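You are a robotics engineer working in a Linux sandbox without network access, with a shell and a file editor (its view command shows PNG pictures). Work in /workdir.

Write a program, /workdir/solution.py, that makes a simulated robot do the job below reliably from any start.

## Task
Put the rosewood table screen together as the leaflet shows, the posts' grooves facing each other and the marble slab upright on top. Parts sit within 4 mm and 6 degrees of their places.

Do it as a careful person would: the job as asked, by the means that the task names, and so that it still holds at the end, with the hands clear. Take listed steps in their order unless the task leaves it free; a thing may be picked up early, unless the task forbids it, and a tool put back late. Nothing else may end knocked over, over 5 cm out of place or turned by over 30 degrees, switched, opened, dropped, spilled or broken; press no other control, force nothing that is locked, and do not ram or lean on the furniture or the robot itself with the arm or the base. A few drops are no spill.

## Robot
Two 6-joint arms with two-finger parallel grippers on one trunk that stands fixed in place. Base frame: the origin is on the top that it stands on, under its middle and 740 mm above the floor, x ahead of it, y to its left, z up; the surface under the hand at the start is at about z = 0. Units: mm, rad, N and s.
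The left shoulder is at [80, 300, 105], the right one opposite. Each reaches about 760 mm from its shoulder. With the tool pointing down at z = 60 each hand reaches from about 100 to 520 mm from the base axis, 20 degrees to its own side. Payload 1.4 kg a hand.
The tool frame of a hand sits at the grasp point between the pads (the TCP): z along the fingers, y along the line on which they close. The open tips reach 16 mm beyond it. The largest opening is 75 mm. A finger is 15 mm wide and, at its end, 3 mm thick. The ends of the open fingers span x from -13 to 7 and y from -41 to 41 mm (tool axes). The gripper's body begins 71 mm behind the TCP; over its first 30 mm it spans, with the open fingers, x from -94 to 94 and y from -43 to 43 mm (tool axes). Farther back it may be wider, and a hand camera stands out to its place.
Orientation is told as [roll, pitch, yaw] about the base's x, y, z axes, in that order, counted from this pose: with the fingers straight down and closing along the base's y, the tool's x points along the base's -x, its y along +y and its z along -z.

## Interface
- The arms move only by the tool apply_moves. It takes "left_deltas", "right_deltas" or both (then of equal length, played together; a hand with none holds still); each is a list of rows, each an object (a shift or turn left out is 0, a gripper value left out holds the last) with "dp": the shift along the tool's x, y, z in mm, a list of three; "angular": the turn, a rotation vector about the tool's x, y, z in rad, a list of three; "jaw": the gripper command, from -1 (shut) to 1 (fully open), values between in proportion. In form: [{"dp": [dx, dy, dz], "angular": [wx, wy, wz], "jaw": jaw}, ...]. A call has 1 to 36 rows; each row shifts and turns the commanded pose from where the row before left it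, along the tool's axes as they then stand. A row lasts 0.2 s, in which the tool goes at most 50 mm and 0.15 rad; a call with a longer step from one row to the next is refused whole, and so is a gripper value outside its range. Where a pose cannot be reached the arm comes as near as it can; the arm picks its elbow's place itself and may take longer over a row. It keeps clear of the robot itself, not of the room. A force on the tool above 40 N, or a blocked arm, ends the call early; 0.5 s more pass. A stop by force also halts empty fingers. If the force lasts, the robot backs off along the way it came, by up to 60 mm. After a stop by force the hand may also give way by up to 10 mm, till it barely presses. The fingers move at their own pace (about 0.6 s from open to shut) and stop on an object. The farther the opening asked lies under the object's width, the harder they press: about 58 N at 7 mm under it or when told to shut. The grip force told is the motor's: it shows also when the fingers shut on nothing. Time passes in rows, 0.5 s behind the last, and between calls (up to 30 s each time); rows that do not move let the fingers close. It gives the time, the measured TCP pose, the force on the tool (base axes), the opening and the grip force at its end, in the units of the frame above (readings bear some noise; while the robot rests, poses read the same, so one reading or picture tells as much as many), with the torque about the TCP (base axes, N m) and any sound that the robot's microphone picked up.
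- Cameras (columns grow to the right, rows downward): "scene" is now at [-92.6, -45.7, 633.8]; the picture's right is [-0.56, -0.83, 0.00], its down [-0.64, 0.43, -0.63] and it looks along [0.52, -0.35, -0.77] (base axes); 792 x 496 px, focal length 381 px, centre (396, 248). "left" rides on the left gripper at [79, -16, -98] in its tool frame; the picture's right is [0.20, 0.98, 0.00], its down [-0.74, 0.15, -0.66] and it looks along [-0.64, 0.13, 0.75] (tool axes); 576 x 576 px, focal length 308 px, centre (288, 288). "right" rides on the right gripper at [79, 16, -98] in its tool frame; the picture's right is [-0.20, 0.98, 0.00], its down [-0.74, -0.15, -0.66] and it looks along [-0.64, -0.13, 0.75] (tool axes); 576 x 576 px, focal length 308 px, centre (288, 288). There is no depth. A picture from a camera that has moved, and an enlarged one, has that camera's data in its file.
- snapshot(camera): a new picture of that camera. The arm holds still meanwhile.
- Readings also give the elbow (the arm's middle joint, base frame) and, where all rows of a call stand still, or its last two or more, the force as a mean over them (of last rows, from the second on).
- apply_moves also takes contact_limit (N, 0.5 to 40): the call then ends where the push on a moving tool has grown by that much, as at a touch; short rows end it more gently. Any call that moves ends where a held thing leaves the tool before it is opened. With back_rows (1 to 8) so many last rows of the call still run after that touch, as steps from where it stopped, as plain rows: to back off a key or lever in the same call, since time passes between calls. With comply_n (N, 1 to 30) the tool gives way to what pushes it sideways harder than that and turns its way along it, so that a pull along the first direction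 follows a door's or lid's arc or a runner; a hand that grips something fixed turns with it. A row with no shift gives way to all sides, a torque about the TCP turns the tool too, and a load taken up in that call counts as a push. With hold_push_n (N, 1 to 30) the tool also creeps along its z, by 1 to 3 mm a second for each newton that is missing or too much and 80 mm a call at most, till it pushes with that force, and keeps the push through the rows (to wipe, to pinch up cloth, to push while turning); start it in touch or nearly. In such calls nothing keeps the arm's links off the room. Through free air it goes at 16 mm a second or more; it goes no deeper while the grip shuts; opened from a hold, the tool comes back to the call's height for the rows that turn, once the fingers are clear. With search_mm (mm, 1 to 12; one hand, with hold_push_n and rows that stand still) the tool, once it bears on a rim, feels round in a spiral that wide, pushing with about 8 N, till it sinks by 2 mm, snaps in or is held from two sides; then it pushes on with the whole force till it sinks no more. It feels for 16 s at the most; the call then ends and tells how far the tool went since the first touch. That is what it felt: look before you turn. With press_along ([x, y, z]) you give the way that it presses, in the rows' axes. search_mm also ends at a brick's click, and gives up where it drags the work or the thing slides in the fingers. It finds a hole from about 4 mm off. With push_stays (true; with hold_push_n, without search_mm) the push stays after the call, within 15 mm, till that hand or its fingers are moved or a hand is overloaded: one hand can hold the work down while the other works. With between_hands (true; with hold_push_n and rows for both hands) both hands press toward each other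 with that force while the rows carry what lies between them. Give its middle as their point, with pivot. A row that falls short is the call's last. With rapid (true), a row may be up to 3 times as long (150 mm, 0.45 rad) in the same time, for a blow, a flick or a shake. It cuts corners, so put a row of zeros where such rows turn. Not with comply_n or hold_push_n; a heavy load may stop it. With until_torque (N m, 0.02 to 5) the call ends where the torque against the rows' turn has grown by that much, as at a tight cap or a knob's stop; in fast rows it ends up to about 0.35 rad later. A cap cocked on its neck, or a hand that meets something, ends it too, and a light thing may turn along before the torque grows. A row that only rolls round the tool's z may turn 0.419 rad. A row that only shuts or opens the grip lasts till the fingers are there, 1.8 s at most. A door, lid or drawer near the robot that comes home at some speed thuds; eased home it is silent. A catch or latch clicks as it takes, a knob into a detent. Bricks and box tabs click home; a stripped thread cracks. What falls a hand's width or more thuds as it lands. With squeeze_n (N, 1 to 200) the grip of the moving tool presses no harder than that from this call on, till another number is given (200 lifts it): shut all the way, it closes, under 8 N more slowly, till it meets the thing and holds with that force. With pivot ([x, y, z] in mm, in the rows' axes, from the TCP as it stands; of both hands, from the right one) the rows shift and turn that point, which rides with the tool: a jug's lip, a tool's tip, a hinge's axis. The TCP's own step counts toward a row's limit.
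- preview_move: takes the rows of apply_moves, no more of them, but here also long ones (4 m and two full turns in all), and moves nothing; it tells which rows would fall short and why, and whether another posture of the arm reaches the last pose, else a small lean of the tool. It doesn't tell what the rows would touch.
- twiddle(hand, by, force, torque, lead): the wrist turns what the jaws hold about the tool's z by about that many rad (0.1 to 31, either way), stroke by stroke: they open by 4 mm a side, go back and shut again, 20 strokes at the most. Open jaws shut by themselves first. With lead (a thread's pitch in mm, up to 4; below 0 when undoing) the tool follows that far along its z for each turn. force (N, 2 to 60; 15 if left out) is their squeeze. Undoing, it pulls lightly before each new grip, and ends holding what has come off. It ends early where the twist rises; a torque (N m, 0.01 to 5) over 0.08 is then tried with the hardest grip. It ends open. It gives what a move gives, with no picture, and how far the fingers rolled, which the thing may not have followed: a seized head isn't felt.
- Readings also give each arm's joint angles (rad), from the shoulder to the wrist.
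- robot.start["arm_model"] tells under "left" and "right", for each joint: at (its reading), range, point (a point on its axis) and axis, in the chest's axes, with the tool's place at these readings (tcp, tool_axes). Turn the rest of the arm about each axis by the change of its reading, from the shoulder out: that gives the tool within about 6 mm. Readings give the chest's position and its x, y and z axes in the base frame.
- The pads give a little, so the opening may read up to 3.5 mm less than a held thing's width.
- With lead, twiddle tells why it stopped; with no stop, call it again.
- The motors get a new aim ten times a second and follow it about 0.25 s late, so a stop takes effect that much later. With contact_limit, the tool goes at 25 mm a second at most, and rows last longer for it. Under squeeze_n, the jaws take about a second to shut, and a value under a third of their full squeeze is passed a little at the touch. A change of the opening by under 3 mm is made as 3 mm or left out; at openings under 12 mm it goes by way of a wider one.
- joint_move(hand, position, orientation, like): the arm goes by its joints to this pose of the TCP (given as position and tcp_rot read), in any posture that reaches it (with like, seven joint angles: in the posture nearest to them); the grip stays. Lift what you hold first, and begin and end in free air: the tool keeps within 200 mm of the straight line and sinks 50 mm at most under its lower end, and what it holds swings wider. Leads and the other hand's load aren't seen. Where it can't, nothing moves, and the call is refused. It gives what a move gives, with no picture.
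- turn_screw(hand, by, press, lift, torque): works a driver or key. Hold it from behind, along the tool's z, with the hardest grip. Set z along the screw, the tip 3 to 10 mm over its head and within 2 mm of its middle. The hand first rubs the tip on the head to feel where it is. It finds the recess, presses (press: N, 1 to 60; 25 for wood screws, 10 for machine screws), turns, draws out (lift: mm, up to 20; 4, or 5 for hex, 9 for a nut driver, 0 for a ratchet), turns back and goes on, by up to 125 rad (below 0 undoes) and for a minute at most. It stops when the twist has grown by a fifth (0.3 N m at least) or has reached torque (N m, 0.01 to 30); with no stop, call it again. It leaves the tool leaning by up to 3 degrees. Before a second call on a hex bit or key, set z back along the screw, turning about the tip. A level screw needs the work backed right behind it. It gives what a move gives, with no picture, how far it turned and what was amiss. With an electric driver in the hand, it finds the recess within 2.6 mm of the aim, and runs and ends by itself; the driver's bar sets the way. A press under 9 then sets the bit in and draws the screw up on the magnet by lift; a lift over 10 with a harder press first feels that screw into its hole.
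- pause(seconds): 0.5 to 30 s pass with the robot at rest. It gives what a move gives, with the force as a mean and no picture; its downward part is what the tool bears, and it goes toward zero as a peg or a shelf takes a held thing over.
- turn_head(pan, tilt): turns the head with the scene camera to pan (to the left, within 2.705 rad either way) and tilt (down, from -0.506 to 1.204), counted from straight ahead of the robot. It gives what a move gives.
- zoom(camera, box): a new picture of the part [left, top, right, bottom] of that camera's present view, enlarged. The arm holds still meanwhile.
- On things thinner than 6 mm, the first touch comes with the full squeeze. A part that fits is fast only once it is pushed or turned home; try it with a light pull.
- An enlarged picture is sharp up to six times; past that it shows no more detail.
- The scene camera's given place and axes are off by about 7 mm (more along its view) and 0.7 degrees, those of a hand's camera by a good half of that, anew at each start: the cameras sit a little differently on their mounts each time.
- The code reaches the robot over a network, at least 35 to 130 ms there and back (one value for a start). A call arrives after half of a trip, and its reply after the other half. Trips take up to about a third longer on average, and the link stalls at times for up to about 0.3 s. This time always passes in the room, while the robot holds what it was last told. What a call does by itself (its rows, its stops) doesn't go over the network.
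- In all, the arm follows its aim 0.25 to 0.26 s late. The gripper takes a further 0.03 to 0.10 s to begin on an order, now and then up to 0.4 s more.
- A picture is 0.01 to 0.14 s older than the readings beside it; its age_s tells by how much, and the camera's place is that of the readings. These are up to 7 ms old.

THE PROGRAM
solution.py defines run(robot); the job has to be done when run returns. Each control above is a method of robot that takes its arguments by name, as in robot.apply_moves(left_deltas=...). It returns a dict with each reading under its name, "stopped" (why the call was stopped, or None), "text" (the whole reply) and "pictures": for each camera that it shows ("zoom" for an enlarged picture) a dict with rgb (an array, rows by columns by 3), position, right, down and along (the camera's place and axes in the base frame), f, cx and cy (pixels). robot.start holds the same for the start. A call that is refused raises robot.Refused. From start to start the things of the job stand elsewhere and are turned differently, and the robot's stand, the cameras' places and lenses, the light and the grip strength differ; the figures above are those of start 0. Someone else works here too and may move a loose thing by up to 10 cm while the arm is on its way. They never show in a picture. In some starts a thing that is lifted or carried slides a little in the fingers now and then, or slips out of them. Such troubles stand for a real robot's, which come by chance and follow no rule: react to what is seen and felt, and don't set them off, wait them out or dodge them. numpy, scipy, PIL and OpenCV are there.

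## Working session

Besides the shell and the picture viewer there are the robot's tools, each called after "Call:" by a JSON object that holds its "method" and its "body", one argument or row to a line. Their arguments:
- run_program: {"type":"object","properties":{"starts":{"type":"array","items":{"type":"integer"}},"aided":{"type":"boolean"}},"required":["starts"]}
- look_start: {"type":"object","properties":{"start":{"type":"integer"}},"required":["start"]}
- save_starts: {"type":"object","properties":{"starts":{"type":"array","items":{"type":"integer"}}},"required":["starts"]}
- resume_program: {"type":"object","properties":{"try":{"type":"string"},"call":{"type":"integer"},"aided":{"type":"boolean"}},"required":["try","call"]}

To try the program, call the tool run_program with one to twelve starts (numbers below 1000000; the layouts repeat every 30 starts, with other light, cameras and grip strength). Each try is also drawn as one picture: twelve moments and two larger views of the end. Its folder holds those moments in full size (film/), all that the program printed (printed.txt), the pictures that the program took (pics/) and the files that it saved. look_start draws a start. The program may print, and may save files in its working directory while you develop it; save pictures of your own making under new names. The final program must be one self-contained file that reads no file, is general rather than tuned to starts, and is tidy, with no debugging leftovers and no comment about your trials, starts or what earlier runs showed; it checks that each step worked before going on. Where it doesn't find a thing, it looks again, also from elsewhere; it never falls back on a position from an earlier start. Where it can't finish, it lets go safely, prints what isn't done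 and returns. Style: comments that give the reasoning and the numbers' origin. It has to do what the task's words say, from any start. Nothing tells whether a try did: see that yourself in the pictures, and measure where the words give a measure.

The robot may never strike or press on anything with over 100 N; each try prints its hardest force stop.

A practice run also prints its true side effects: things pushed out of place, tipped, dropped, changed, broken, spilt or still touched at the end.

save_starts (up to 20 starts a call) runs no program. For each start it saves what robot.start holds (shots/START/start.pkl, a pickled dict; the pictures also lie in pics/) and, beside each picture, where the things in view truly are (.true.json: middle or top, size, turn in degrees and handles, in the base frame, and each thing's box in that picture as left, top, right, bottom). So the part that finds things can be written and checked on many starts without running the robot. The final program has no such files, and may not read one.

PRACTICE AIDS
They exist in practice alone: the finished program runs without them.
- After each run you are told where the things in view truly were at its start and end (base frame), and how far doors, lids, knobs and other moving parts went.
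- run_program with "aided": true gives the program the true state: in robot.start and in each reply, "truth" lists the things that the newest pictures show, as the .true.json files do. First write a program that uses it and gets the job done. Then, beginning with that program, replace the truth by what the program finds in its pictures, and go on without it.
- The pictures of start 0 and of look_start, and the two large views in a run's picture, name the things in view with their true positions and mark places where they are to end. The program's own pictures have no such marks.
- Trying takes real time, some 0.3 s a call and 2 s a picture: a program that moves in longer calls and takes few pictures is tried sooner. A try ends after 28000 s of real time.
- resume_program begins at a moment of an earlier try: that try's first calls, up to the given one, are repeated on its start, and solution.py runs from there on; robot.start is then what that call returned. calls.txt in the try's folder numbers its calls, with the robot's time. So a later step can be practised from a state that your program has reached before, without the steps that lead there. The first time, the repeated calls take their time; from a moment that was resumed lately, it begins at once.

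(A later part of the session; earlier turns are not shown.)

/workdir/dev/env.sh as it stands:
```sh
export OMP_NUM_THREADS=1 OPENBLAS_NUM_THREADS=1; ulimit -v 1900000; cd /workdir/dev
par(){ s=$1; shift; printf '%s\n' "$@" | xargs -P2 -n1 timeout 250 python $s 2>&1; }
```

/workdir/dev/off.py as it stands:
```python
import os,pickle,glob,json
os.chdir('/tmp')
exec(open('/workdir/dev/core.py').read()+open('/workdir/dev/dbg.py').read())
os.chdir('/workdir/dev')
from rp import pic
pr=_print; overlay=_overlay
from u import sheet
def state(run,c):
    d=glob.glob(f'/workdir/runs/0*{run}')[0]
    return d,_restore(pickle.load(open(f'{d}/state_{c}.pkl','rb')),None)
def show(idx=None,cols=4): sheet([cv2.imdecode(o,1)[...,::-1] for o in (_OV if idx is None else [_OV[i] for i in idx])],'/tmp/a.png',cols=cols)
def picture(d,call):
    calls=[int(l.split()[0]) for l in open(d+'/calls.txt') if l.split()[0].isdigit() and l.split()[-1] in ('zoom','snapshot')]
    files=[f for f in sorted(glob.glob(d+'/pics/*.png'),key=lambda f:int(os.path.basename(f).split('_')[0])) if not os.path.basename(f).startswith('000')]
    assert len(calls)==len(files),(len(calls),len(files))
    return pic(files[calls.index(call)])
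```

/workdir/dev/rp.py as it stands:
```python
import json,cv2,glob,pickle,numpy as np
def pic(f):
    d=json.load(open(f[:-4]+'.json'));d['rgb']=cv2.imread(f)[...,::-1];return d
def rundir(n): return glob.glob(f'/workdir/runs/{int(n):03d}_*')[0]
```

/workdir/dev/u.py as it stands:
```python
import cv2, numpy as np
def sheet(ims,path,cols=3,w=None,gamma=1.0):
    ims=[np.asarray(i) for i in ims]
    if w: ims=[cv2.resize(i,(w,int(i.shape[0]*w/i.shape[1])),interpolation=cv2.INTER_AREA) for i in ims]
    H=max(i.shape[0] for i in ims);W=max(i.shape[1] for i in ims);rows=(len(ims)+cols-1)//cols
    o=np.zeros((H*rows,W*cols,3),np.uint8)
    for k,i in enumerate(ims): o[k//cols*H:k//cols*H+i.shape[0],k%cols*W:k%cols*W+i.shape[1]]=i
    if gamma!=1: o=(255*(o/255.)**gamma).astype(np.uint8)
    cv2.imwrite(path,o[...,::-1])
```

View /workdir/runs/026_start47/film.png

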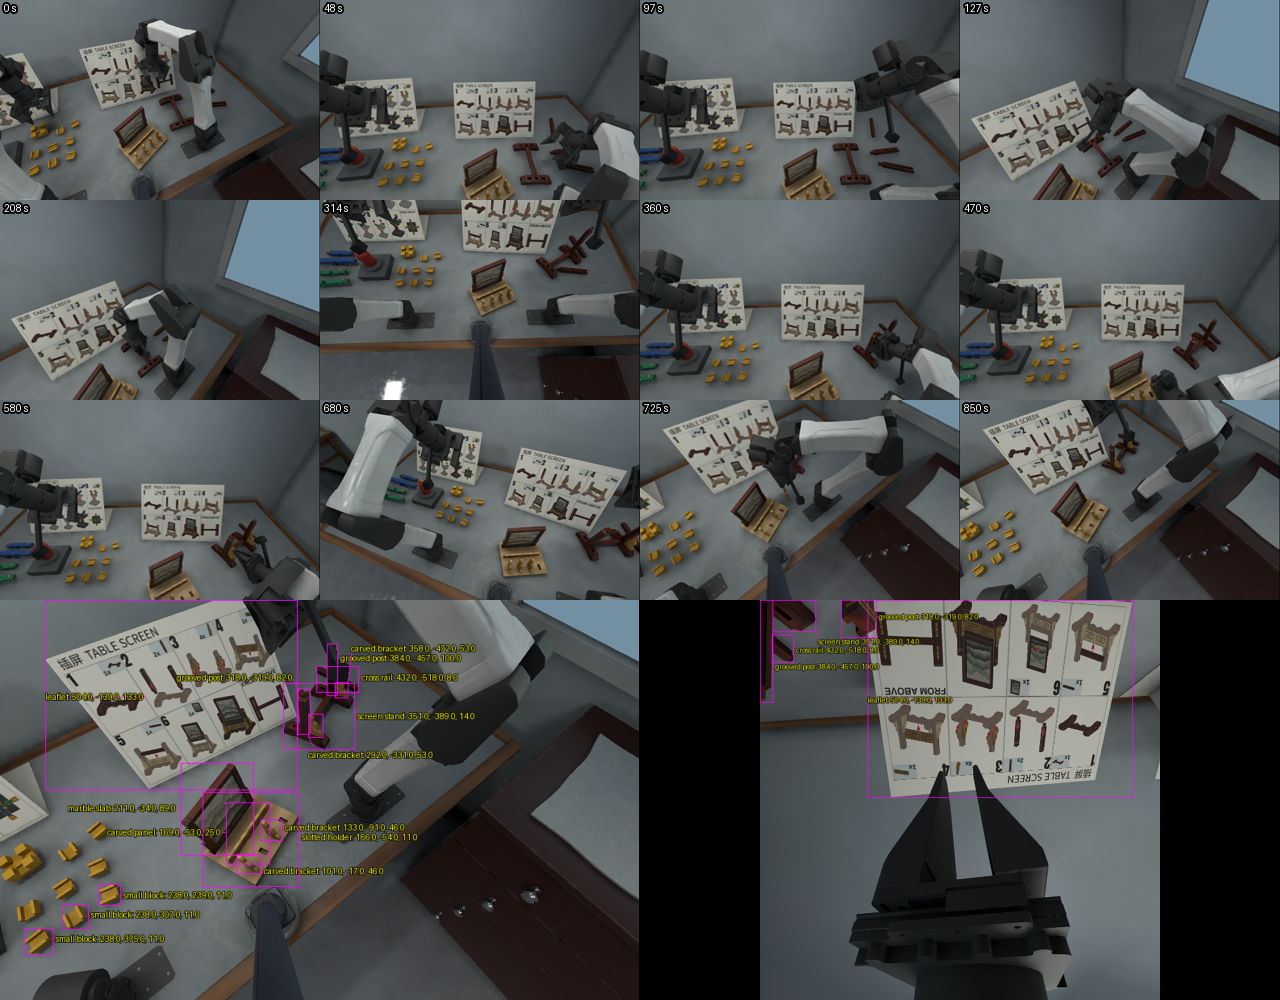

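```bash
cd /workdir/dev; . ./env.sh; ./lg 26_start47 150 191 "credit|jaw" | head -70; grep -E "^\[(192|231|306|350|420)\].* at (post|stand)" ../runs/026_start47/log.txt; cat so.py
```

```text
[151] fit 58 c151 r stand True 0.73/0.74/0.74 sh0.38 f 346 [-0. 0. 0.1 0. -0.1 0. ]
[152] line to [338. -397.1 54.1] miss [-0. -1.4 -0.1] F [-3.2 0.4 -1.9] w 17.6
[153] fit 59 c153 r stand True 0.73/0.74/0.74 sh0.38 f 346 [-0. 0. 0.1 0. -0. 0. ]
[154] line to [338. -397.1 33.3] miss [0.2 -0.7 -0.6] F [-0.9 -0.1 -0.5] w 17.6
[154] settled [0.2 -0.9 -0.6] rot [0.1 -0.3 -0.4] F [-0.9 -0.1 -0.5]
[155] line to [338. -397.1 22.8] miss [-0.2 -0. -4.1] F [2.1 -0.9 2.5] w 17.6
[156] line to [338.3 -397.1 26.9] miss [0.1 0.3 -0.4] F [-0.9 0.1 -2.7] w 17.6
[158] line to [338.3 -397.1 46.9] miss [-0.3 0.3 0.9] F [0.9 0.7 -1.3] w 33.7
[159] line to [338.3 -397.1 66.9] miss [-0.3 -0.2 1.2] F [-0.6 0.6 -1.7] w 33.7
[160] fit 60 c160 r stand True 0.58/0.58 sh0.67 f 409 [0.1 0.3 0.9 0.1 -0.1 -0.5]
[160] ## c160 264s plan(6s) post2:r -> post1 tilt 63 drop 0
[165] fit 61 c165 r post2 True 0.43/0.44 sh0.95 f 600 [-0.4 -0.6 0.4 -0. 0.1 0. ]
[166] line to [199.2 -485.4 46.3] miss [-0.3 0.3 -0.6] F [-0.5 -0.8 1.9] w 36.7
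[167] fit 62 c167 r post2 True 0.38/0.39 sh0.87 f 548 [-0.1 -0. 0.1 -0. 0. -0. ]
[168] line to [199.2 -485.4 36.3] miss [-1.4 0.1 -0.4] F [-0.3 -0.8 1.6] w 36.7
[169] line to [199.2 -485.4 36.3] miss [1. 0.1 -1.1] F [-0.3 0. 1.3] w 36.7
[169] settled [1. 0.1 -1.1] rot [-0. -0.1 -0.2] F [-0.3 0. 1.3]
[170] line to [199.2 -485.4 24.3] miss [0.3 -0. 0.3] F [-0.8 -0.3 0.9] w 36.7
[172] line to [198.5 -485.5 49.5] miss [1.3 -0. 0.9] F [-0.1 0.3 -2.5] w 19.3
[173] line to [198.5 -485.5 57.5] miss [1.2 0.2 1. ] F [-0.4 0.3 -2.6] w 19.3
[174] fit 63 c174 r post2 True 0.36/0.43/0.44 sh0.55 f 471 [-0.2 -0.1 -0.1 -0.3 0.1 -0.3]
[178] fit 64 c178 r post2 True-MOVED 0.27/0.37/0.43 sh0.54 f 308 [0.5 0.6 -0.3 0.4 -3. -2.3]
[178] fit 65 c178 r stand True 0.59/0.61 sh0.35 f 308 [-0.8 -0.7 0.4 -0.1 0. -0. ]
[179] line to [369.2 -452.8 107.6] miss [0.4 1.1 -1.5] F [2.3 -0.8 0.9] w 19.3
[180] fit 66 c180 r post2 True 0.42/0.43/0.43 sh0.54 f 308 [0.1 0. -0. 0. -0.2 -0.2]
[180] fit 67 c180 r stand True 0.56/0.57 sh0.38 f 308 [-0.5 0.3 0.2 0.1 -0. 0. ]
[181] line to [369. -452.6 101.6] miss [0.2 -0.9 0.6] F [-0.3 -0.3 2.2] w 19.3
[181] settled [0.4 -0.8 0.6] rot [0. -0. 0.3] F [-0.3 -0.3 2.2]
[182] fit 68 c182 s stand True 0.65/0.66 sh0.42 f 1238 [-0.5 0.1 -0.3 -0. 0. 0. ]
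[183] fit 69 c183 r post2 True 0.44/0.44/0.44 sh0.54 f 308 [0.2 -0. -0. -0.1 -0.3 -0.2]
[183] fit 70 c183 r stand True 0.49/0.50 sh0.46 f 308 [-0.1 0. 0.1 0. -0. -0. ]
[184] line to [369.1 -452.3 101.5] miss [-0.4 -0.7 -0.4] F [0.3 0. 1.2] w 19.3
[184] settled [-0.1 -0.7 -0.4] rot [0.1 -0.1 0.4] F [0.3 0. 1.2]
[185] line to [369.1 -452.3 88. ] miss [0.5 -0.2 1. ] F [-0.1 -0.2 0.6] w 19.3
[186] line to [369.1 -452.3 80.5] miss [0.2 0.4 -0.5] F [-0.7 0.6 0.8] w 19.3
[187] line to [369.1 -452.3 73. ] miss [-1.4 0.3 -3.8] F [-0.2 1.3 4.6] w 19.3
[188] line to [370.4 -452.5 76.8] miss [-0.3 -0.4 -0.3] F [-0.6 0.4 0.9] w 19.3
[190] line to [365. -442.9 93.4] miss [-0.2 0.5 2.1] F [0.3 -1.5 -1.5] w 36.3
[191] line to [352.9 -421.7 130. ] miss [0.3 1.1 2.1] F [1. -0.6 -1.5] w 36.3
[192]   at stand [ 339.5 -398.5   13.9] rel [ 339.4 -398.5    0.1   -0.1    0.1  -60.3]
[192]   at post1 [ 286.3 -458.7    9. ] rel [ 285.7 -405.2    9.    69.8  -69.    69.8]
[192]   at post2 [ 378.6 -466.    81.6] rel [ 78.    0.5  28.   -0.   -0.1 179.9]
[231]   at stand [ 341.4 -398.2   14. ] rel [ 341.4 -398.3    0.2   -0.1    0.   -60.2]
[231]   at post2 [ 381.6 -464.7   81.8] rel [ 77.8   1.6  28.   -0.2   0.3 179.4]
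[231]   at post1 [ 282.6 -448.6    9. ] rel [ 291.  -395.8    9.    62.6  -73.3   62.6]
[306]   at stand [ 339.9 -396.6   14. ] rel [ 339.9 -396.7    0.2   -0.1   -0.   -59.1]
[306]   at post2 [ 381.3 -462.3   81.8] rel [ 77.8   1.6  28.   -0.2   0.3 179.4]
[306]   at post1 [ 300.2 -329.9   83. ] rel [-77.8   0.   29.4  -0.    0.3  -2.2]
import pickle,sys,glob,cv2
from u import sheet
d=glob.glob(f"/workdir/runs/0*{sys.argv[1]}")[0];O=pickle.load(open(d+'/ov.pkl','rb'));idx=[]
for a in sys.argv[2:]:
    idx+=list(range(len(O)))[slice(*[int(x) if x else None for x in a.split(':')])] if ':' in a else [int(a)]
sheet([cv2.imdecode(O[i],1)[...,::-1] for i in idx],'/tmp/a.png',cols=4 if len(idx)>6 else 3)
```

```bash
cd /workdir/dev; . ./env.sh; ./lg 26_start47 330 425 "credit|jaw|settled|holder" | head -130
```

```text
[330] line to [348. -482.6 79.7] miss [-0.3 -0.4 0.7] F [-0.1 -1.1 1.2] w 7.1
[331] fit 124 c331 s bracket1 True 0.58/0.63/0.66 sh0.36 f 1233 [0.7 0.4 -0.2 0. 0.1 0.1]
[331] fit 125 c331 s stand True 0.52/0.53 sh0.86 f 1233 [-1. -0.7 0. 0.1 0. 0. ]
[332] fit 126 c332 r bracket1 True 0.71/0.71/0.71 sh0.45 f 416 [0.1 -0. -0. 0. 0. -0. ]
[332] fit 127 c332 r stand True 0.44/0.44 sh0.35 f 416 [0.2 0.5 0.1 0. -0. 0.1]
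[333] line to [347. -482.2 79.6] miss [0.7 0. 1. ] F [1.4 1.5 0.2] w 7.1
[334] line to [347. -482.2 66.1] miss [-0.1 0.6 -3.4] F [-1. 1. 2.8] w 7.1
[335] line to [347. -482.2 69.6] miss [5.5 1.2 9. ] F [1.7 -2.1 0.1] w 7.1
[335] ## rub 1.6 [-0.4 0.8 -3.4] -> [7.3 1.5 5.9]
[336] line to [347. -482.2 55.1] miss [1.9 0.8 -2.9] F [-1.8 0.3 3. ] w 7.1
[337] line to [345.1 -483. 58. ] miss [0.4 -0.2 -0.5] F [1.2 1.3 -1.3] w 7.1
[339] line to [335.6 -488.7 74.7] miss [-0.1 -0.6 1.7] F [0.3 0.5 -1.5] w 20.2
[340] line to [318.4 -498.9 104.6] miss [0.6 -1.4 1.1] F [0.5 0.3 -2. ] w 20.2
[341] fit 128 c341 r stand False 0.25/0.36 sh0.67 f 438 [-0.2 -0.5 -0.6 -0. -0.2 -0.1]
[341] fit 129 c341 r bracket1 True-MOVED 0.52/0.58/0.58 sh0.79 f 438 [-0.5 0.4 0.5 -0.3 -2.2 -0.1]
[342] fit 130 c342 s stand True 0.48/0.49 sh0.87 f 1243 [-0.7 -1. 0. 0. 0. -0.1]
[342] ## c342 509s plan(0s) bracket2:r -> bracket4 tilt 50 drop 0
[348] fit 132 c348 r bracket2 True 0.56/0.57/0.60 sh0.69 f 422 [-0.6 -0.1 0. -0. 0.2 0.1]
[349] line to [127.3 -94.3 98.3] miss [1.2 0.1 -0.4] F [-0.9 -0.5 2.3] w 20.2
[350] fit 134 c350 r bracket2 True 0.53/0.55/0.60 sh0.78 f 390 [0.1 -0. -0. -0. -0.1 -0.3]
[351] line to [127.2 -94.3 88.3] miss [0.9 0.1 -0. ] F [-0.7 0.1 0.8] w 20.2
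[352] line to [127.2 -94.3 76.3] miss [1.3 -0.8 -0.3] F [-1. -0.5 1.6] w 20.2
[354] line to [126.7 -93.9 101.6] miss [-0.1 0.4 -0.1] F [-0.4 -0.6 -3. ] w 7.0
[355] line to [126.7 -93.9 117.6] miss [-0.3 0.5 -0.2] F [-0.8 0. -3.3] w 7.0
[356] fit 135 c356 r bracket2 True 0.67/0.66/0.69 sh0.34 f 1090 [-0.2 1.1 0.3 1.2 0.4 0.2]
[362] fit 136 c362 r bracket2 True-MOVED 0.41/0.68/0.72 sh0.27 f 465 [-5.6 -3.3 0.5 -3.5 5.6 -1.2]
[362] fit 137 c362 r stand True 0.43/0.45 sh0.67 f 465 [-0.9 0.3 -0.2 -0.1 -0.2 0. ]
[363] line to [263.6 -348.6 109.9] miss [1.3 -0.1 1.7] F [-0.8 -1.4 1. ] w 6.9
[364] fit 138 c364 r bracket2 True 0.64/0.74/0.68 sh0.28 f 434 [-0.6 -0.3 -0.1 -0.4 0.7 -0.3]
[364] fit 139 c364 r stand True 0.38/0.38 sh0.52 f 434 [0.1 0.2 0.4 0. -0.1 0.1]
[365] line to [266.9 -346.5 103.8] miss [0.9 0.5 1.9] F [-1.6 0.1 0.6] w 6.9
[366] line to [266.9 -346.5 103.8] miss [-0.3 -0.1 -0.3] F [-0.7 0.1 0.2] w 6.9
[367] fit 140 c367 s bracket2 True-MOVED 0.48/0.80/0.81 sh0.33 f 1217 [6.8 2. -0.6 1.4 -5.9 1.4]
[367] fit 141 c367 s stand True-MOVED 0.34/0.46 sh0.74 f 1217 [0.1 2.7 -0.1 0.1 0. -1.5]
[368] fit 142 c368 r bracket2 True-MOVED 0.55/0.75/0.66 sh0.24 f 431 [-7.1 4.8 -0. 4.9 7. 2.5]
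[368] fit 143 c368 r stand True 0.37/0.37 sh0.51 f 431 [-0.2 0.2 0.3 0. -0. -0. ]
[369] line to [269.6 -343.5 106.2] miss [1. -1.1 -0.7] F [-1.6 -1. 1. ] w 6.9
[370] line to [269.6 -343.5 106.2] miss [-0.6 1.2 0.2] F [0.6 0.9 0.8] w 6.9
[371] line to [269.6 -343.5 106.2] miss [-0.9 -0.4 -0.9] F [-0.2 -2.6 0.4] w 6.9
[372] line to [269.6 -343.5 106.2] miss [-0.4 -0.4 -0.4] F [0.5 -0.6 -0.4] w 6.9
[373] line to [269.6 -343.5 92.7] miss [-1.1 -0.4 -3.3] F [-0.8 -0.4 3.4] w 6.9
[374] line to [269.6 -343.5 96.1] miss [-0.4 -1.1 0.4] F [-0.3 -3.1 2.7] w 6.9
[374] ## rub 1.6 [-2.1 -0.5 -3.3] -> [-0.4 -1. -2.9]
[375] line to [269.6 -343.5 81.7] miss [-3.1 -1.1 -13.4] F [-1.4 1.4 5.6] w 6.9
[376] line to [269.6 -343.5 95.6] miss [-1.1 -1.4 0.1] F [-1.3 -2.5 3. ] w 6.9
[376] ## rub 1.6 [-7. -2.8 -13.9] -> [-1.2 -1.3 -13.8]
[377] line to [269.6 -343.5 95.5] miss [-0.4 -2. 0.2] F [-0.6 -3.6 2.3] w 6.9
[377] ## rub 2.4 [-1.2 -1.3 -13.8] -> [-0.6 -1.8 -13.6]
[378] line to [269.6 -343.5 95.3] miss [-1. -2.1 -0.2] F [-1.1 -3.1 1.5] w 6.9
[378] ## rub 3.2 [-0.6 -1.8 -13.6] -> [-1.4 -2.5 -13.8]
[378] ## c378 The bracket2 does not go home.
[379] line to [270.6 -341.4 109.2] miss [-0.3 -2.1 0.2] F [-1.4 -0.1 -0.4] w 6.9
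[380] fit 144 c380 r stand risenFalse 0.19/0.39 sh0.56 f 495 [0.4 5.5 -1.2 -0.2 -1. -2.5]
[381] fit 145 c381 s stand risenFalse 0.11/0.52 sh0.66 f 1296 [0.1 5.1 0.1 -0. 0.1 -2.5]
[382] line to [255.5 -350.7 135.8] miss [-0.4 -2.5 0.6] F [0.9 1.2 -0.7] w 6.9
[383] fit 146 c383 r bracket2 True 0.72/0.73/0.68 sh0.23 f 1003 [-0.6 0.3 0.2 0.4 0.8 0.6]
[386] fit 147 c386 r bracket2 True 0.74/0.79/0.63 sh0.23 f 470 [-0.3 0.1 -0.3 0.2 0.6 0.2]
[386] fit 148 c386 r stand False 0.24/0.42 sh0.63 f 470 [-1.2 1. -0.7 0.1 0.4 0.1]
[387] fit 149 c387 s stand True-MOVED 0.26/0.51 sh0.82 f 1255 [0.3 5.1 -0.1 0. 0. -2.5]
[388] line to [272.8 -340. 111.7] miss [0.2 0.4 -2.4] F [-1.3 -2.2 1.3] w 6.9
[389] fit 150 c389 r bracket2 True 0.74/0.73/0.69 sh0.23 f 450 [-0.2 0.1 -0.1 0.1 0.3 0.2]
[389] fit 151 c389 r stand True 0.52/0.52 sh0.58 f 450 [-0.2 0.3 -0.5 0. -0.1 0.1]
[390] line to [276.3 -338.2 105.5] miss [-0. 0.8 0.1] F [-0.1 0. 0.2] w 6.9
[391] line to [276.3 -338.2 105.5] miss [0.3 0.6 1.3] F [0.6 -0.4 0.7] w 6.9
[392] fit 152 c392 s bracket2 True-MOVED 0.36/0.73/0.74 sh0.28 f 1260 [6.5 -3.6 1.1 -3.9 -5.6 -0.1]
[392] fit 153 c392 s stand True 0.33/0.44 sh0.68 f 1260 [-0.2 1. -0.1 0. -0. -0.6]
[393] fit 154 c393 r bracket2 True-MOVED 0.47/0.73/0.66 sh0.27 f 435 [-3.5 4.1 -1.3 4.2 3.1 0.1]
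[393] fit 155 c393 r stand True 0.49/0.49 sh0.56 f 435 [0.9 0.2 0.7 0.1 -0.1 -0.8]
[394] line to [277.9 -336.3 106.8] miss [0.1 -1.6 -1. ] F [-1.4 -1.2 1.9] w 6.9
[395] line to [277.9 -336.3 106.8] miss [0.6 -0.1 0.5] F [0.2 0.9 1.1] w 6.9
[396] line to [277.9 -336.3 93.3] miss [-0.1 0.5 -2.3] F [-2.2 0.5 4.9] w 6.9
[397] line to [277.9 -336.3 82.3] miss [-2.5 -0.1 -11.7] F [-1.2 1. 4.2] w 6.9
[398] line to [277.9 -336.3 94.4] miss [-0. 0.5 -0.7] F [-0.2 -1.4 3.5] w 6.9
[398] ## rub 1.6 [-5.9 0.6 -12. ] -> [-0.6 1. -12.7]
[398] ## c398 Trouble: a pose is out of reach of the right arm.
[400] line to [258.9 -380.9 109.4] miss [0.7 -0.3 2.7] F [1.4 2.7 -0.3] w 6.9
[405] fit 156 c405 r bracket2 True 0.59/0.64/0.52 sh0.26 f 417 [-0.4 -0.1 -0.2 -0. 0.4 0.2]
[406] line to [125.9 -94.3 106.8] miss [-0.4 -0.4 -1.6] F [0.7 -1.4 0.6] w 6.9
[407] fit 158 c407 r bracket2 True 0.64/0.68/0.63 sh0.26 f 413 [-0.3 0.1 -0. 0.1 0.3 0.1]
[408] line to [126. -94.3 100.9] miss [-0.2 -0.9 -1.8] F [-0.5 -0.5 1.1] w 6.9
[409] line to [126. -94.3 100.9] miss [0.4 0.7 -0.7] F [0.1 0.5 2.4] w 6.9
[413] fit 161 c413 r bracket2 True 0.63/0.63/0.60 sh0.26 f 411 [-0.3 -0. -0.1 -0. 0.3 0.2]
[414] line to [125.3 -94.2 100.8] miss [0.2 -0.6 1. ] F [0.1 1.3 0.7] w 6.9
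[415] line to [125.3 -94.2 87.3] miss [-0.5 -0. -2.1] F [-1.2 0.4 2.9] w 6.9
[416] line to [125.3 -94.2 75.5] miss [0.1 -1.6 -12.4] F [-1.2 -1.2 7.5] w 7.0
[417] line to [125.3 -94.2 88.3] miss [-0.2 0.4 0.1] F [1. -1.5 2.6] w 7.0
[417] ## rub 1.6 [-3.1 -1.7 -12.8] -> [0.3 0.9 -12.6]
[418] line to [125.3 -94.2 88.2] miss [-0.9 0.4 0.1] F [1.4 -1.2 2.7] w 7.0
[418] ## rub 2.4 [0.3 0.9 -12.6] -> [-0.7 0.8 -12.5]
[419] line to [125.3 -94.2 88. ] miss [-0.2 0.1 -0.1] F [0.8 -0.9 2.7] w 7.1
[419] ## rub 3.2 [-0.7 0.8 -12.5] -> [0.2 0.1 -12.5]
[419] ## c419 The bracket2 does not go home.
[419] ## c419 Trouble: the bracket2 can be put nowhere.
[424] ## take stock
```

```bash
cd /workdir/dev; . ./env.sh; python so.py 26_start47 134 135 136 138 140 142 146 152 154 155 141 153
```

```text
(no output)
```

View /tmp/a.png

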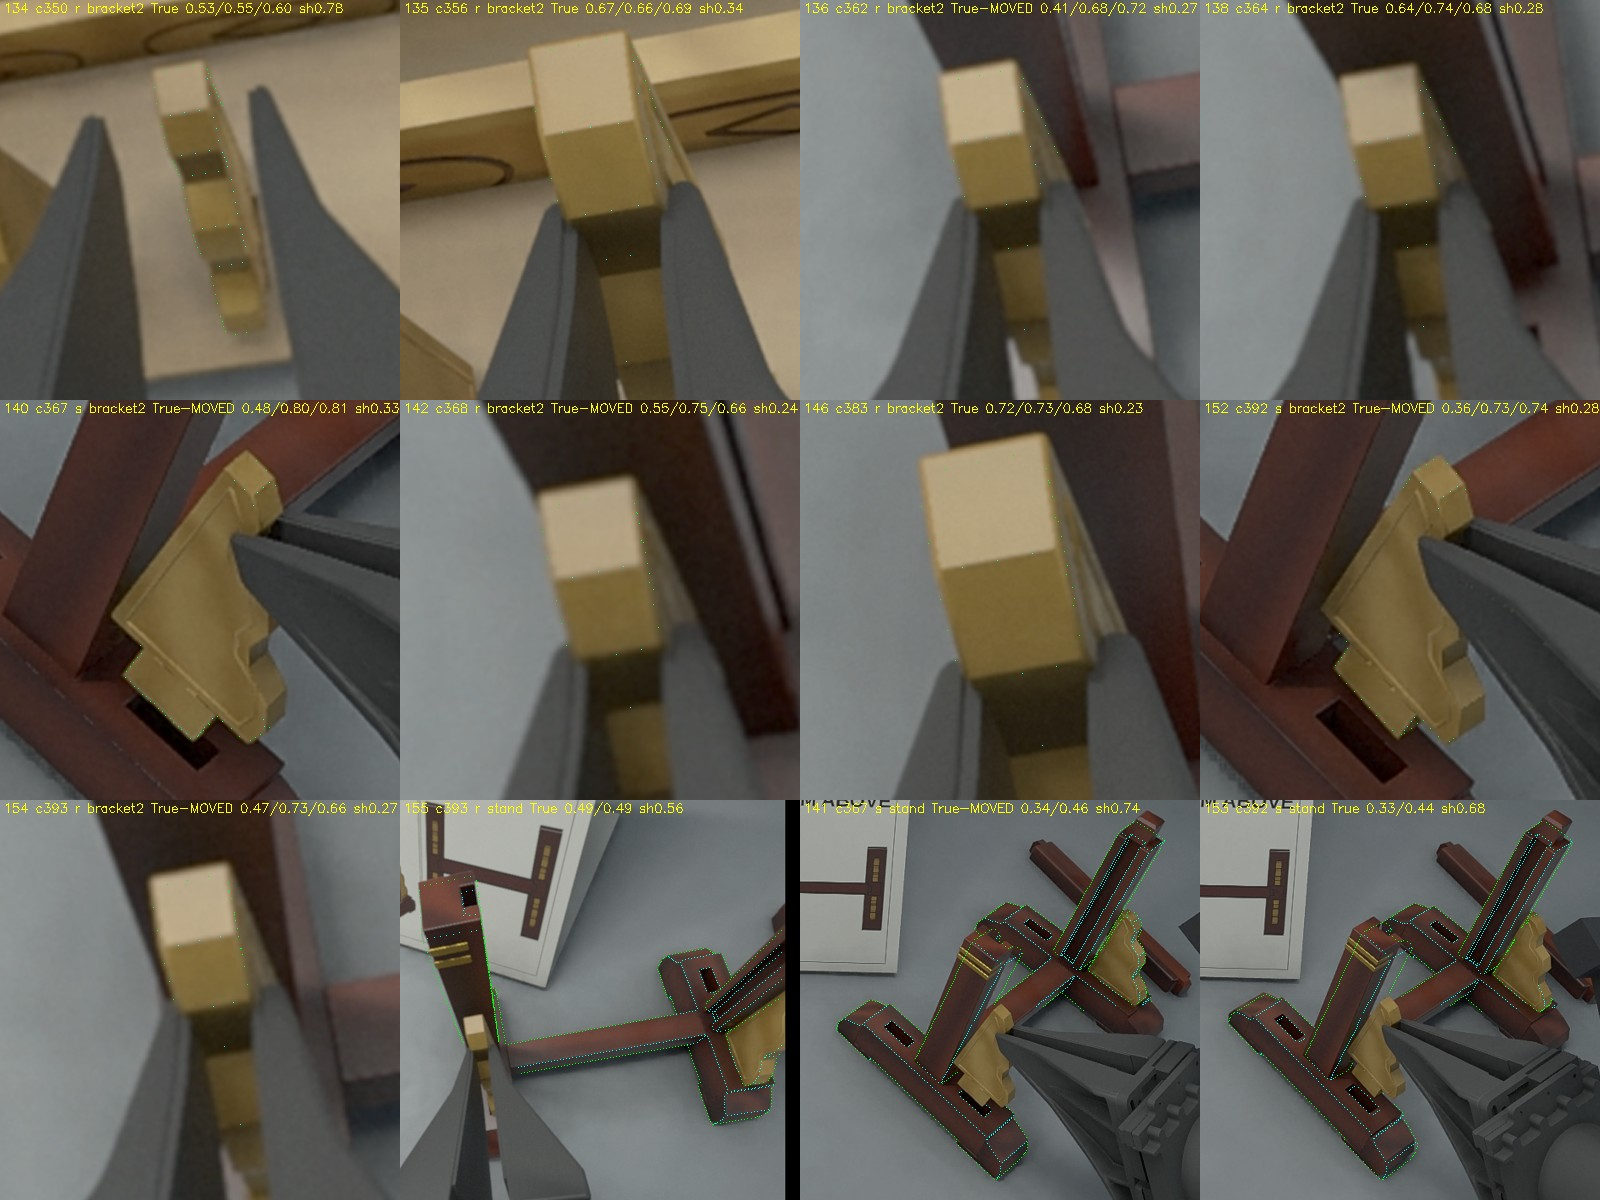

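```bash
cd /workdir/dev; . ./env.sh; ./lg 26_start47 0 40 "jaw|settled|line to|File|~|\^" | grep -E "post|rail" | head -20; python so.py 26_start47 $(./lg 26_start47 0 170 | grep -E "fit .* post2" | awk '{print $3}' | (head -2; tail -2)) 61 62
```

```text
[24] credit rail support 0.82 match 0.92 size 130
[24] credit post1 support 0.19 match 0.78 size 227
[24] credit post1 support 0.18 match 0.79 size 233
[24] fit 7 c24 s rail id 0.82/0.19/0.18 sh0.70 f 1752 [-5.6 1. 0. -0. -0. 3.2]
[25] credit post1 support 0.64 match 0.85 size 316
[25] credit post1 support 0.65 match 0.96 size 321
[25] fit 8 c25 s post1 id 0.64/0.65 sh1.00 f 1760 [0.1 6.5 0.7 -2.2 0. -0. ]
[26] credit post2 support 0.69 match 0.84 size 322
[26] credit post2 support 0.68 match 0.96 size 321
[26] fit 9 c26 s post2 id 0.69/0.68 sh1.00 f 1770 [0.2 -11.5 -27.3 -9.2 -0.1 0. ]
[29] fit 11 c29 r rail True 0.91/0.90 sh0.83 f 308 [0.3 0.1 -0.4 0. 0.1 -0. ]
[29] fit 12 c29 r post2 True 0.63/0.63 sh1.00 f 308 [-0.6 -0.2 0.3 -0.1 0.1 -0.1]
[32] fit 15 c32 r post1 True 0.64/0.64 sh0.33 f 308 [-0.1 -0.4 -0. 0. -0. -0. ]
[32] fit 16 c32 r post2 True 0.48/0.48 sh0.22 f 308 [-0. 0.1 -0. -0. 0. 0. ]
[35] fit 18 c35 r rail True 0.77/0.76 sh1.00 f 308 [1.1 -0.2 -0.4 -0. 0.2 -0.2]
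[35] fit 19 c35 r post1 True 0.76/0.82 sh0.04 f 308 [-0.1 0.6 0. 0.1 -0. 0. ]
[35] fit 20 c35 r post2 True 0.53/0.52 sh0.47 f 308 [-0.2 0. -0.1 -0.1 0. -0. ]
```

View /tmp/a.png

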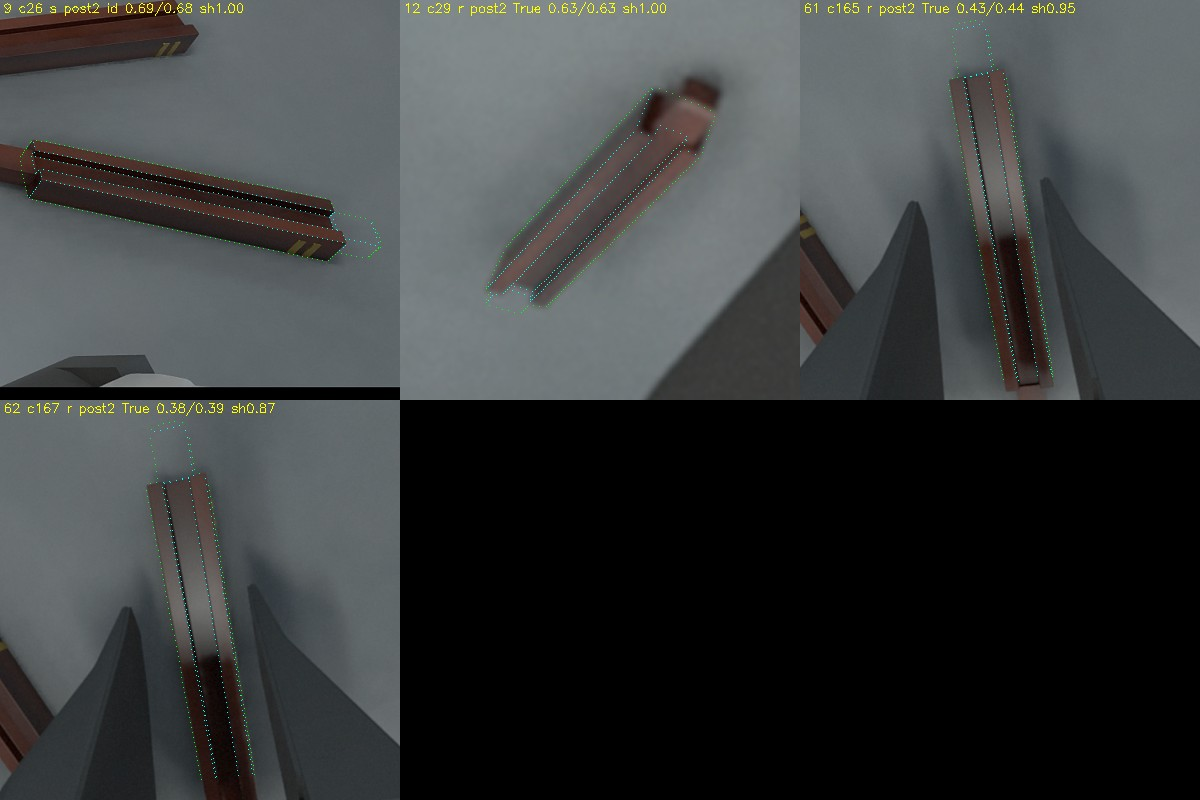

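```bash
cd /workdir/dev; . ./env.sh; for d in ../runs/0[12]*; do f=$d/log.txt; [ -f $f ] || continue; awk -v d=$(basename $d) '/plan\(/{p=$0; n++} /jaw 0.0 ->/{g=$1} /STOP.*left the tool/{sub(/.*plan\([0-9]*s\)/,"",p); print d, "move#" n, "grip", g, "drop", $1, $6,$7, p} END{}' $f; done; for d in ../runs/02[0-6]*; do f=$d/log.txt; [ -f $f ] && echo -n "$(basename $d):$(grep -c 'jaw 0.0 ->' $f)/$(grep -c -E 'fit .* [rl] (post|bracket|panel|rail|slab).*MOVED' $f) "; done
```

```text
019_start1 move#14 grip [404] drop [408] in row  panel:r -> panel tilt 22 drop 8
022_start15 move#3 grip [81] drop [83] in row  rail:r -> ([310.0, -250.0], 75) tilt 15 drop 0
023_start7 move#2 grip [83] drop [84] in row  stand:r -> ([340.0, -280.0], 150) tilt 0 drop 0
023_start7 move#12 grip [389] drop [390] in row  bracket4:r -> ([130.0, -100.0], -45) tilt 15 drop 0
025_start35 move#13 grip [416] drop [418] in row  rail:r -> rail tilt 30 drop 0
025_start35 move#14 grip [443] drop [444] in row  rail:r -> rail tilt 22 drop 0
026_start47 move#2 grip [57] drop [58] in row  rail:r -> ([430.0, -520.0], 15) tilt 40 drop 0
026_start47 move#6 grip [205] drop [209] in row  post1:r -> post2 tilt 72 drop 0
021_start8:2/0 022_start12:4/0 022_start15:2/0 022_start2:8/0 022_start6:1/0 023_start12:10/0 023_start15:6/0 023_start32:5/0 023_start36:2/0 023_start7:17/0 024_start12:1/0 025_start35:14/7 025_start43:11/5 025_start46:13/4 025_start50:13/6 025_start60:13/5 026_start33:13/2 026_start40:15/3 026_start41:13/4 026_start45:9/3 026_start47:11/9 
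```

```bash
cd /workdir/dev; . ./env.sh; ls ../runs/026_start47/pics | sed -n 1,6p; grep -n -E "^ *(356|362|364|368|383) " ../runs/026_start47/calls.txt | cut -c1-200; cat u.py | head -40; cat c5.py | head -50
```

```text
000_left.json
000_left.png
000_right.json
000_right.png
000_scene.json
000_scene.png
356:356 525.6 s zoom
362:362 541.3 s zoom
364:364 543.3 s zoom
368:368 549.4 s zoom
383:383 590.4 s zoom
import cv2, numpy as np
def sheet(ims,path,cols=3,w=None,gamma=1.0):
    ims=[np.asarray(i) for i in ims]
    if w: ims=[cv2.resize(i,(w,int(i.shape[0]*w/i.shape[1])),interpolation=cv2.INTER_AREA) for i in ims]
    H=max(i.shape[0] for i in ims);W=max(i.shape[1] for i in ims);rows=(len(ims)+cols-1)//cols
    o=np.zeros((H*rows,W*cols,3),np.uint8)
    for k,i in enumerate(ims): o[k//cols*H:k//cols*H+i.shape[0],k%cols*W:k%cols*W+i.shape[1]]=i
    if gamma!=1: o=(255*(o/255.)**gamma).astype(np.uint8)
    cv2.imwrite(path,o[...,::-1])
from off import *
import sys,collections,time as _tm
def hands(side,cam,w): return [(b,inverse(cam)@p,1.0) for b,p in hand_bodies(side,w)[:3]]
W={'post':19,'bracket':7,'panel':7,'rail':17,'slab':13.6}
res=collections.defaultdict(list);CASES=((0,0),(3,0),(7,0),(13,0),(0,4),(4,-4),(6,8))
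t0=_tm.time()
for run in sys.argv[1].split(','):
  d=glob.glob('/workdir/runs/0*'+run)[0];O=pickle.load(open(d+'/obs.pkl','rb'));first={};cnt=0
  for o in O:
    n=o['name']
    if o['parent'] not in SIDES: 
        first.pop(n,None); continue
    if o['observer']=='scene camera' or n=='stand': continue
    side=o['parent']; cnt=cnt+1 if n in first else 0
    if cnt not in (0,2): continue
    try: v=View("r",picture(d,o["call"]))
    except Exception: continue
    mem=[(shape_of(n),np.eye(4))];oth=hands(side,o['cam'],W[kind_of(n)])
    def covs(held):
        A=adjoint(inverse(held)); g=NOMINAL[side].tool(o['joints'][side])[2,:3]*[1,0,1]; g=np.r_[unit(g),0,0,0]
        return A@spread([.5,.4,.5],np.array([.7,.6,.7]))@A.T, [A@(spread([1.2,.5,1.2],np.array([2,5,2]))+49*np.outer(g,g))@A.T,A@spread([9,1,9],np.array([5,10,5]))@A.T], g
    if n not in first:
        t,f,g=covs(o['local']); a=fit_model(v,mem,inverse(o['cam'])@o['local'],2*t,oth); first[n]=o['cam']@a.pose; continue
    row=[]
    for k,(s,p) in enumerate(CASES):
        t,f,g=covs(first[n]); held=twist(g*s+[0,0,0,0,p*DEG,0])@first[n]; exp=inverse(o['cam'])@held; t,f,g=covs(held)
        a=fit_model(v,mem,exp,0.5*t,oth);mv=False
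        if not a: continue
        for ff in f:
            b=fit_model(v,mem,exp,ff,oth)
            if b and outdoes(v,b,a) and b.support>STILL_THERE: a=b;mv=True
        e=tw(inverse(first[n])@o['cam']@a.pose)
        if not(run=='25_start50' and n=='slab'): res[kind_of(n),k].append((mv,np.hypot(e[0],e[1]),abs(e[2])))
        row.append(f"{'M' if mv else '-'}{e[0]:5.1f}{e[2]:5.1f}{e[4]:5.1f}")
    if row[0][0]=='M' or n=='slab' and len(sys.argv)>2: pr(run[-2:],o['call'],n[:2]+n[-1],'|'.join(row))
for kind in W:
    if res[kind,0]: pr(kind,len(res[kind,0]),*[f"| {np.mean([r[0] for r in res[kind,k]]):.1f} xy {np.median([r[1] for r in res[kind,k]]):.1f} {np.percentile([r[1] for r in res[kind,k]],85):.1f} z {np.percentile([r[2] for r in res[kind,k]],85):.0f}" for k in range(len(CASES))])
pr(round(_tm.time()-t0),'s')
```

```bash
cd /workdir/dev; . ./env.sh; cat off.py; cat > cmp.py <<'EOF'
"""warp hand-camera pictures of several calls to one window: cmp.py run u0 v0 half call..."""
from off import *
from u import sheet
d=glob.glob('/workdir/runs/0*'+sys.argv[1])[0];u0,v0,h=map(float,sys.argv[2:5]);ims=[]
for c in map(int,sys.argv[5:]):
    p=picture(d,c);S=500;f=S/2/h
    M=np.array([[f/p['f'],0,S/2-f*u0-f/p['f']*(p['cx']-.5)],[0,f/p['f'],S/2-f*v0-f/p['f']*(p['cy']-.5)]])
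    im=cv2.warpAffine(np.ascontiguousarray(p['rgb']),M,(S,S),flags=cv2.INTER_CUBIC);im=(255*(im/255)**.7).astype(np.uint8)
    for k in range(0,S,50): im[k,::3]=255;im[::3,k]=255
    cv2.putText(im,str(c),(3,15),0,.6,(255,255,0),1);ims.append(im)
sheet(ims,'/tmp/a.png',cols=3)
EOF
python cmp.py 26_start47 0 0.0 0.22 356 362 364 368 383 393
```

```text
import os,pickle,glob,json
os.chdir('/tmp')
exec(open('/workdir/dev/core.py').read()+open('/workdir/dev/dbg.py').read())
os.chdir('/workdir/dev')
from rp import pic
pr=_print; overlay=_overlay
from u import sheet
def state(run,c):
    d=glob.glob(f'/workdir/runs/0*{run}')[0]
    return d,_restore(pickle.load(open(f'{d}/state_{c}.pkl','rb')),None)
def show(idx=None,cols=4): sheet([cv2.imdecode(o,1)[...,::-1] for o in (_OV if idx is None else [_OV[i] for i in idx])],'/tmp/a.png',cols=cols)
def picture(d,call):
    calls=[int(l.split()[0]) for l in open(d+'/calls.txt') if l.split()[0].isdigit() and l.split()[-1] in ('zoom','snapshot')]
    files=[f for f in sorted(glob.glob(d+'/pics/*.png'),key=lambda f:int(os.path.basename(f).split('_')[0])) if not os.path.basename(f).startswith('000')]
    assert len(calls)==len(files),(len(calls),len(files))
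    return pic(files[calls.index(call)])Traceback (most recent call last):
  File "/workdir/dev/cmp.py", line 4, in <module>
    d=glob.glob('/workdir/runs/0*'+sys.argv[1])[0];u0,v0,h=map(float,sys.argv[2:5]);ims=[]
                                   ^^^
NameError: name 'sys' is not defined. Did you forget to import 'sys'?
```

View /tmp/a.png

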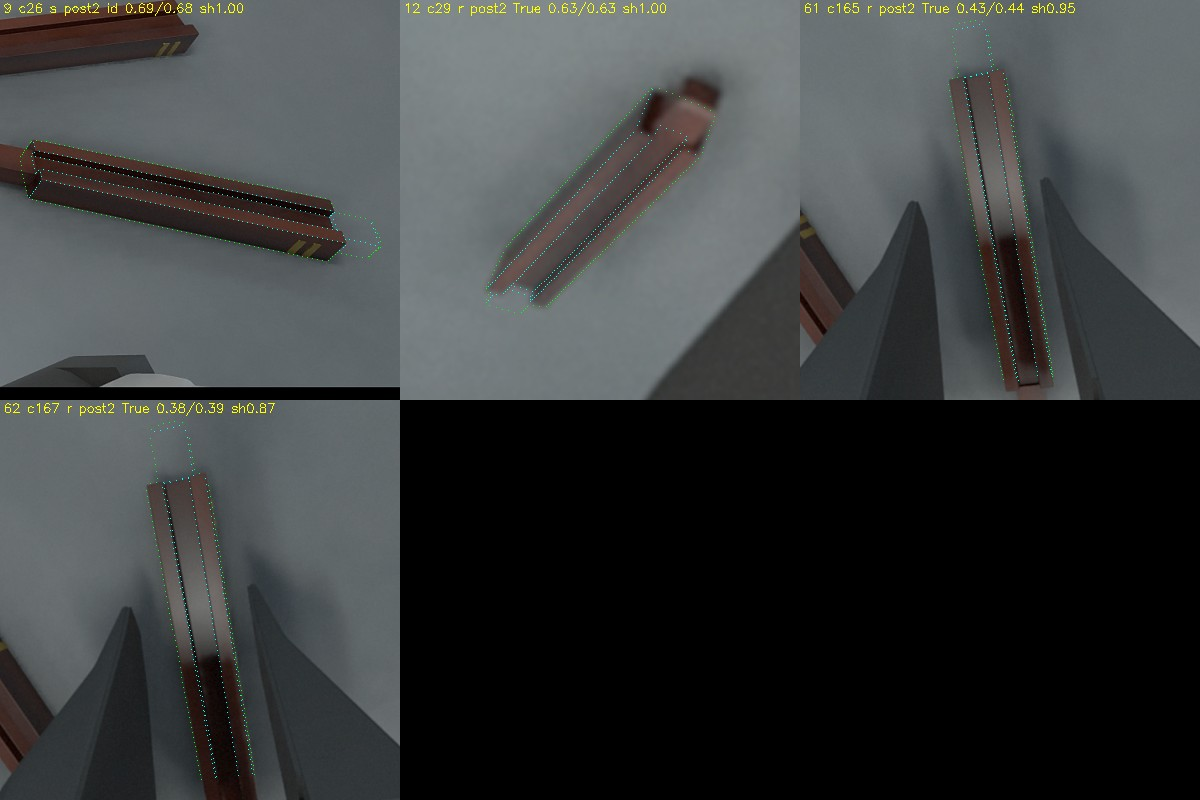

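```bash
cd /workdir/dev; . ./env.sh; sed -i 's/^import os,pickle,glob,json/import os,pickle,glob,json,sys/' off.py; python cmp.py 26_start47 0 -0.03 0.2 356 362 364 368 383 393
```

```text
(no output)
```

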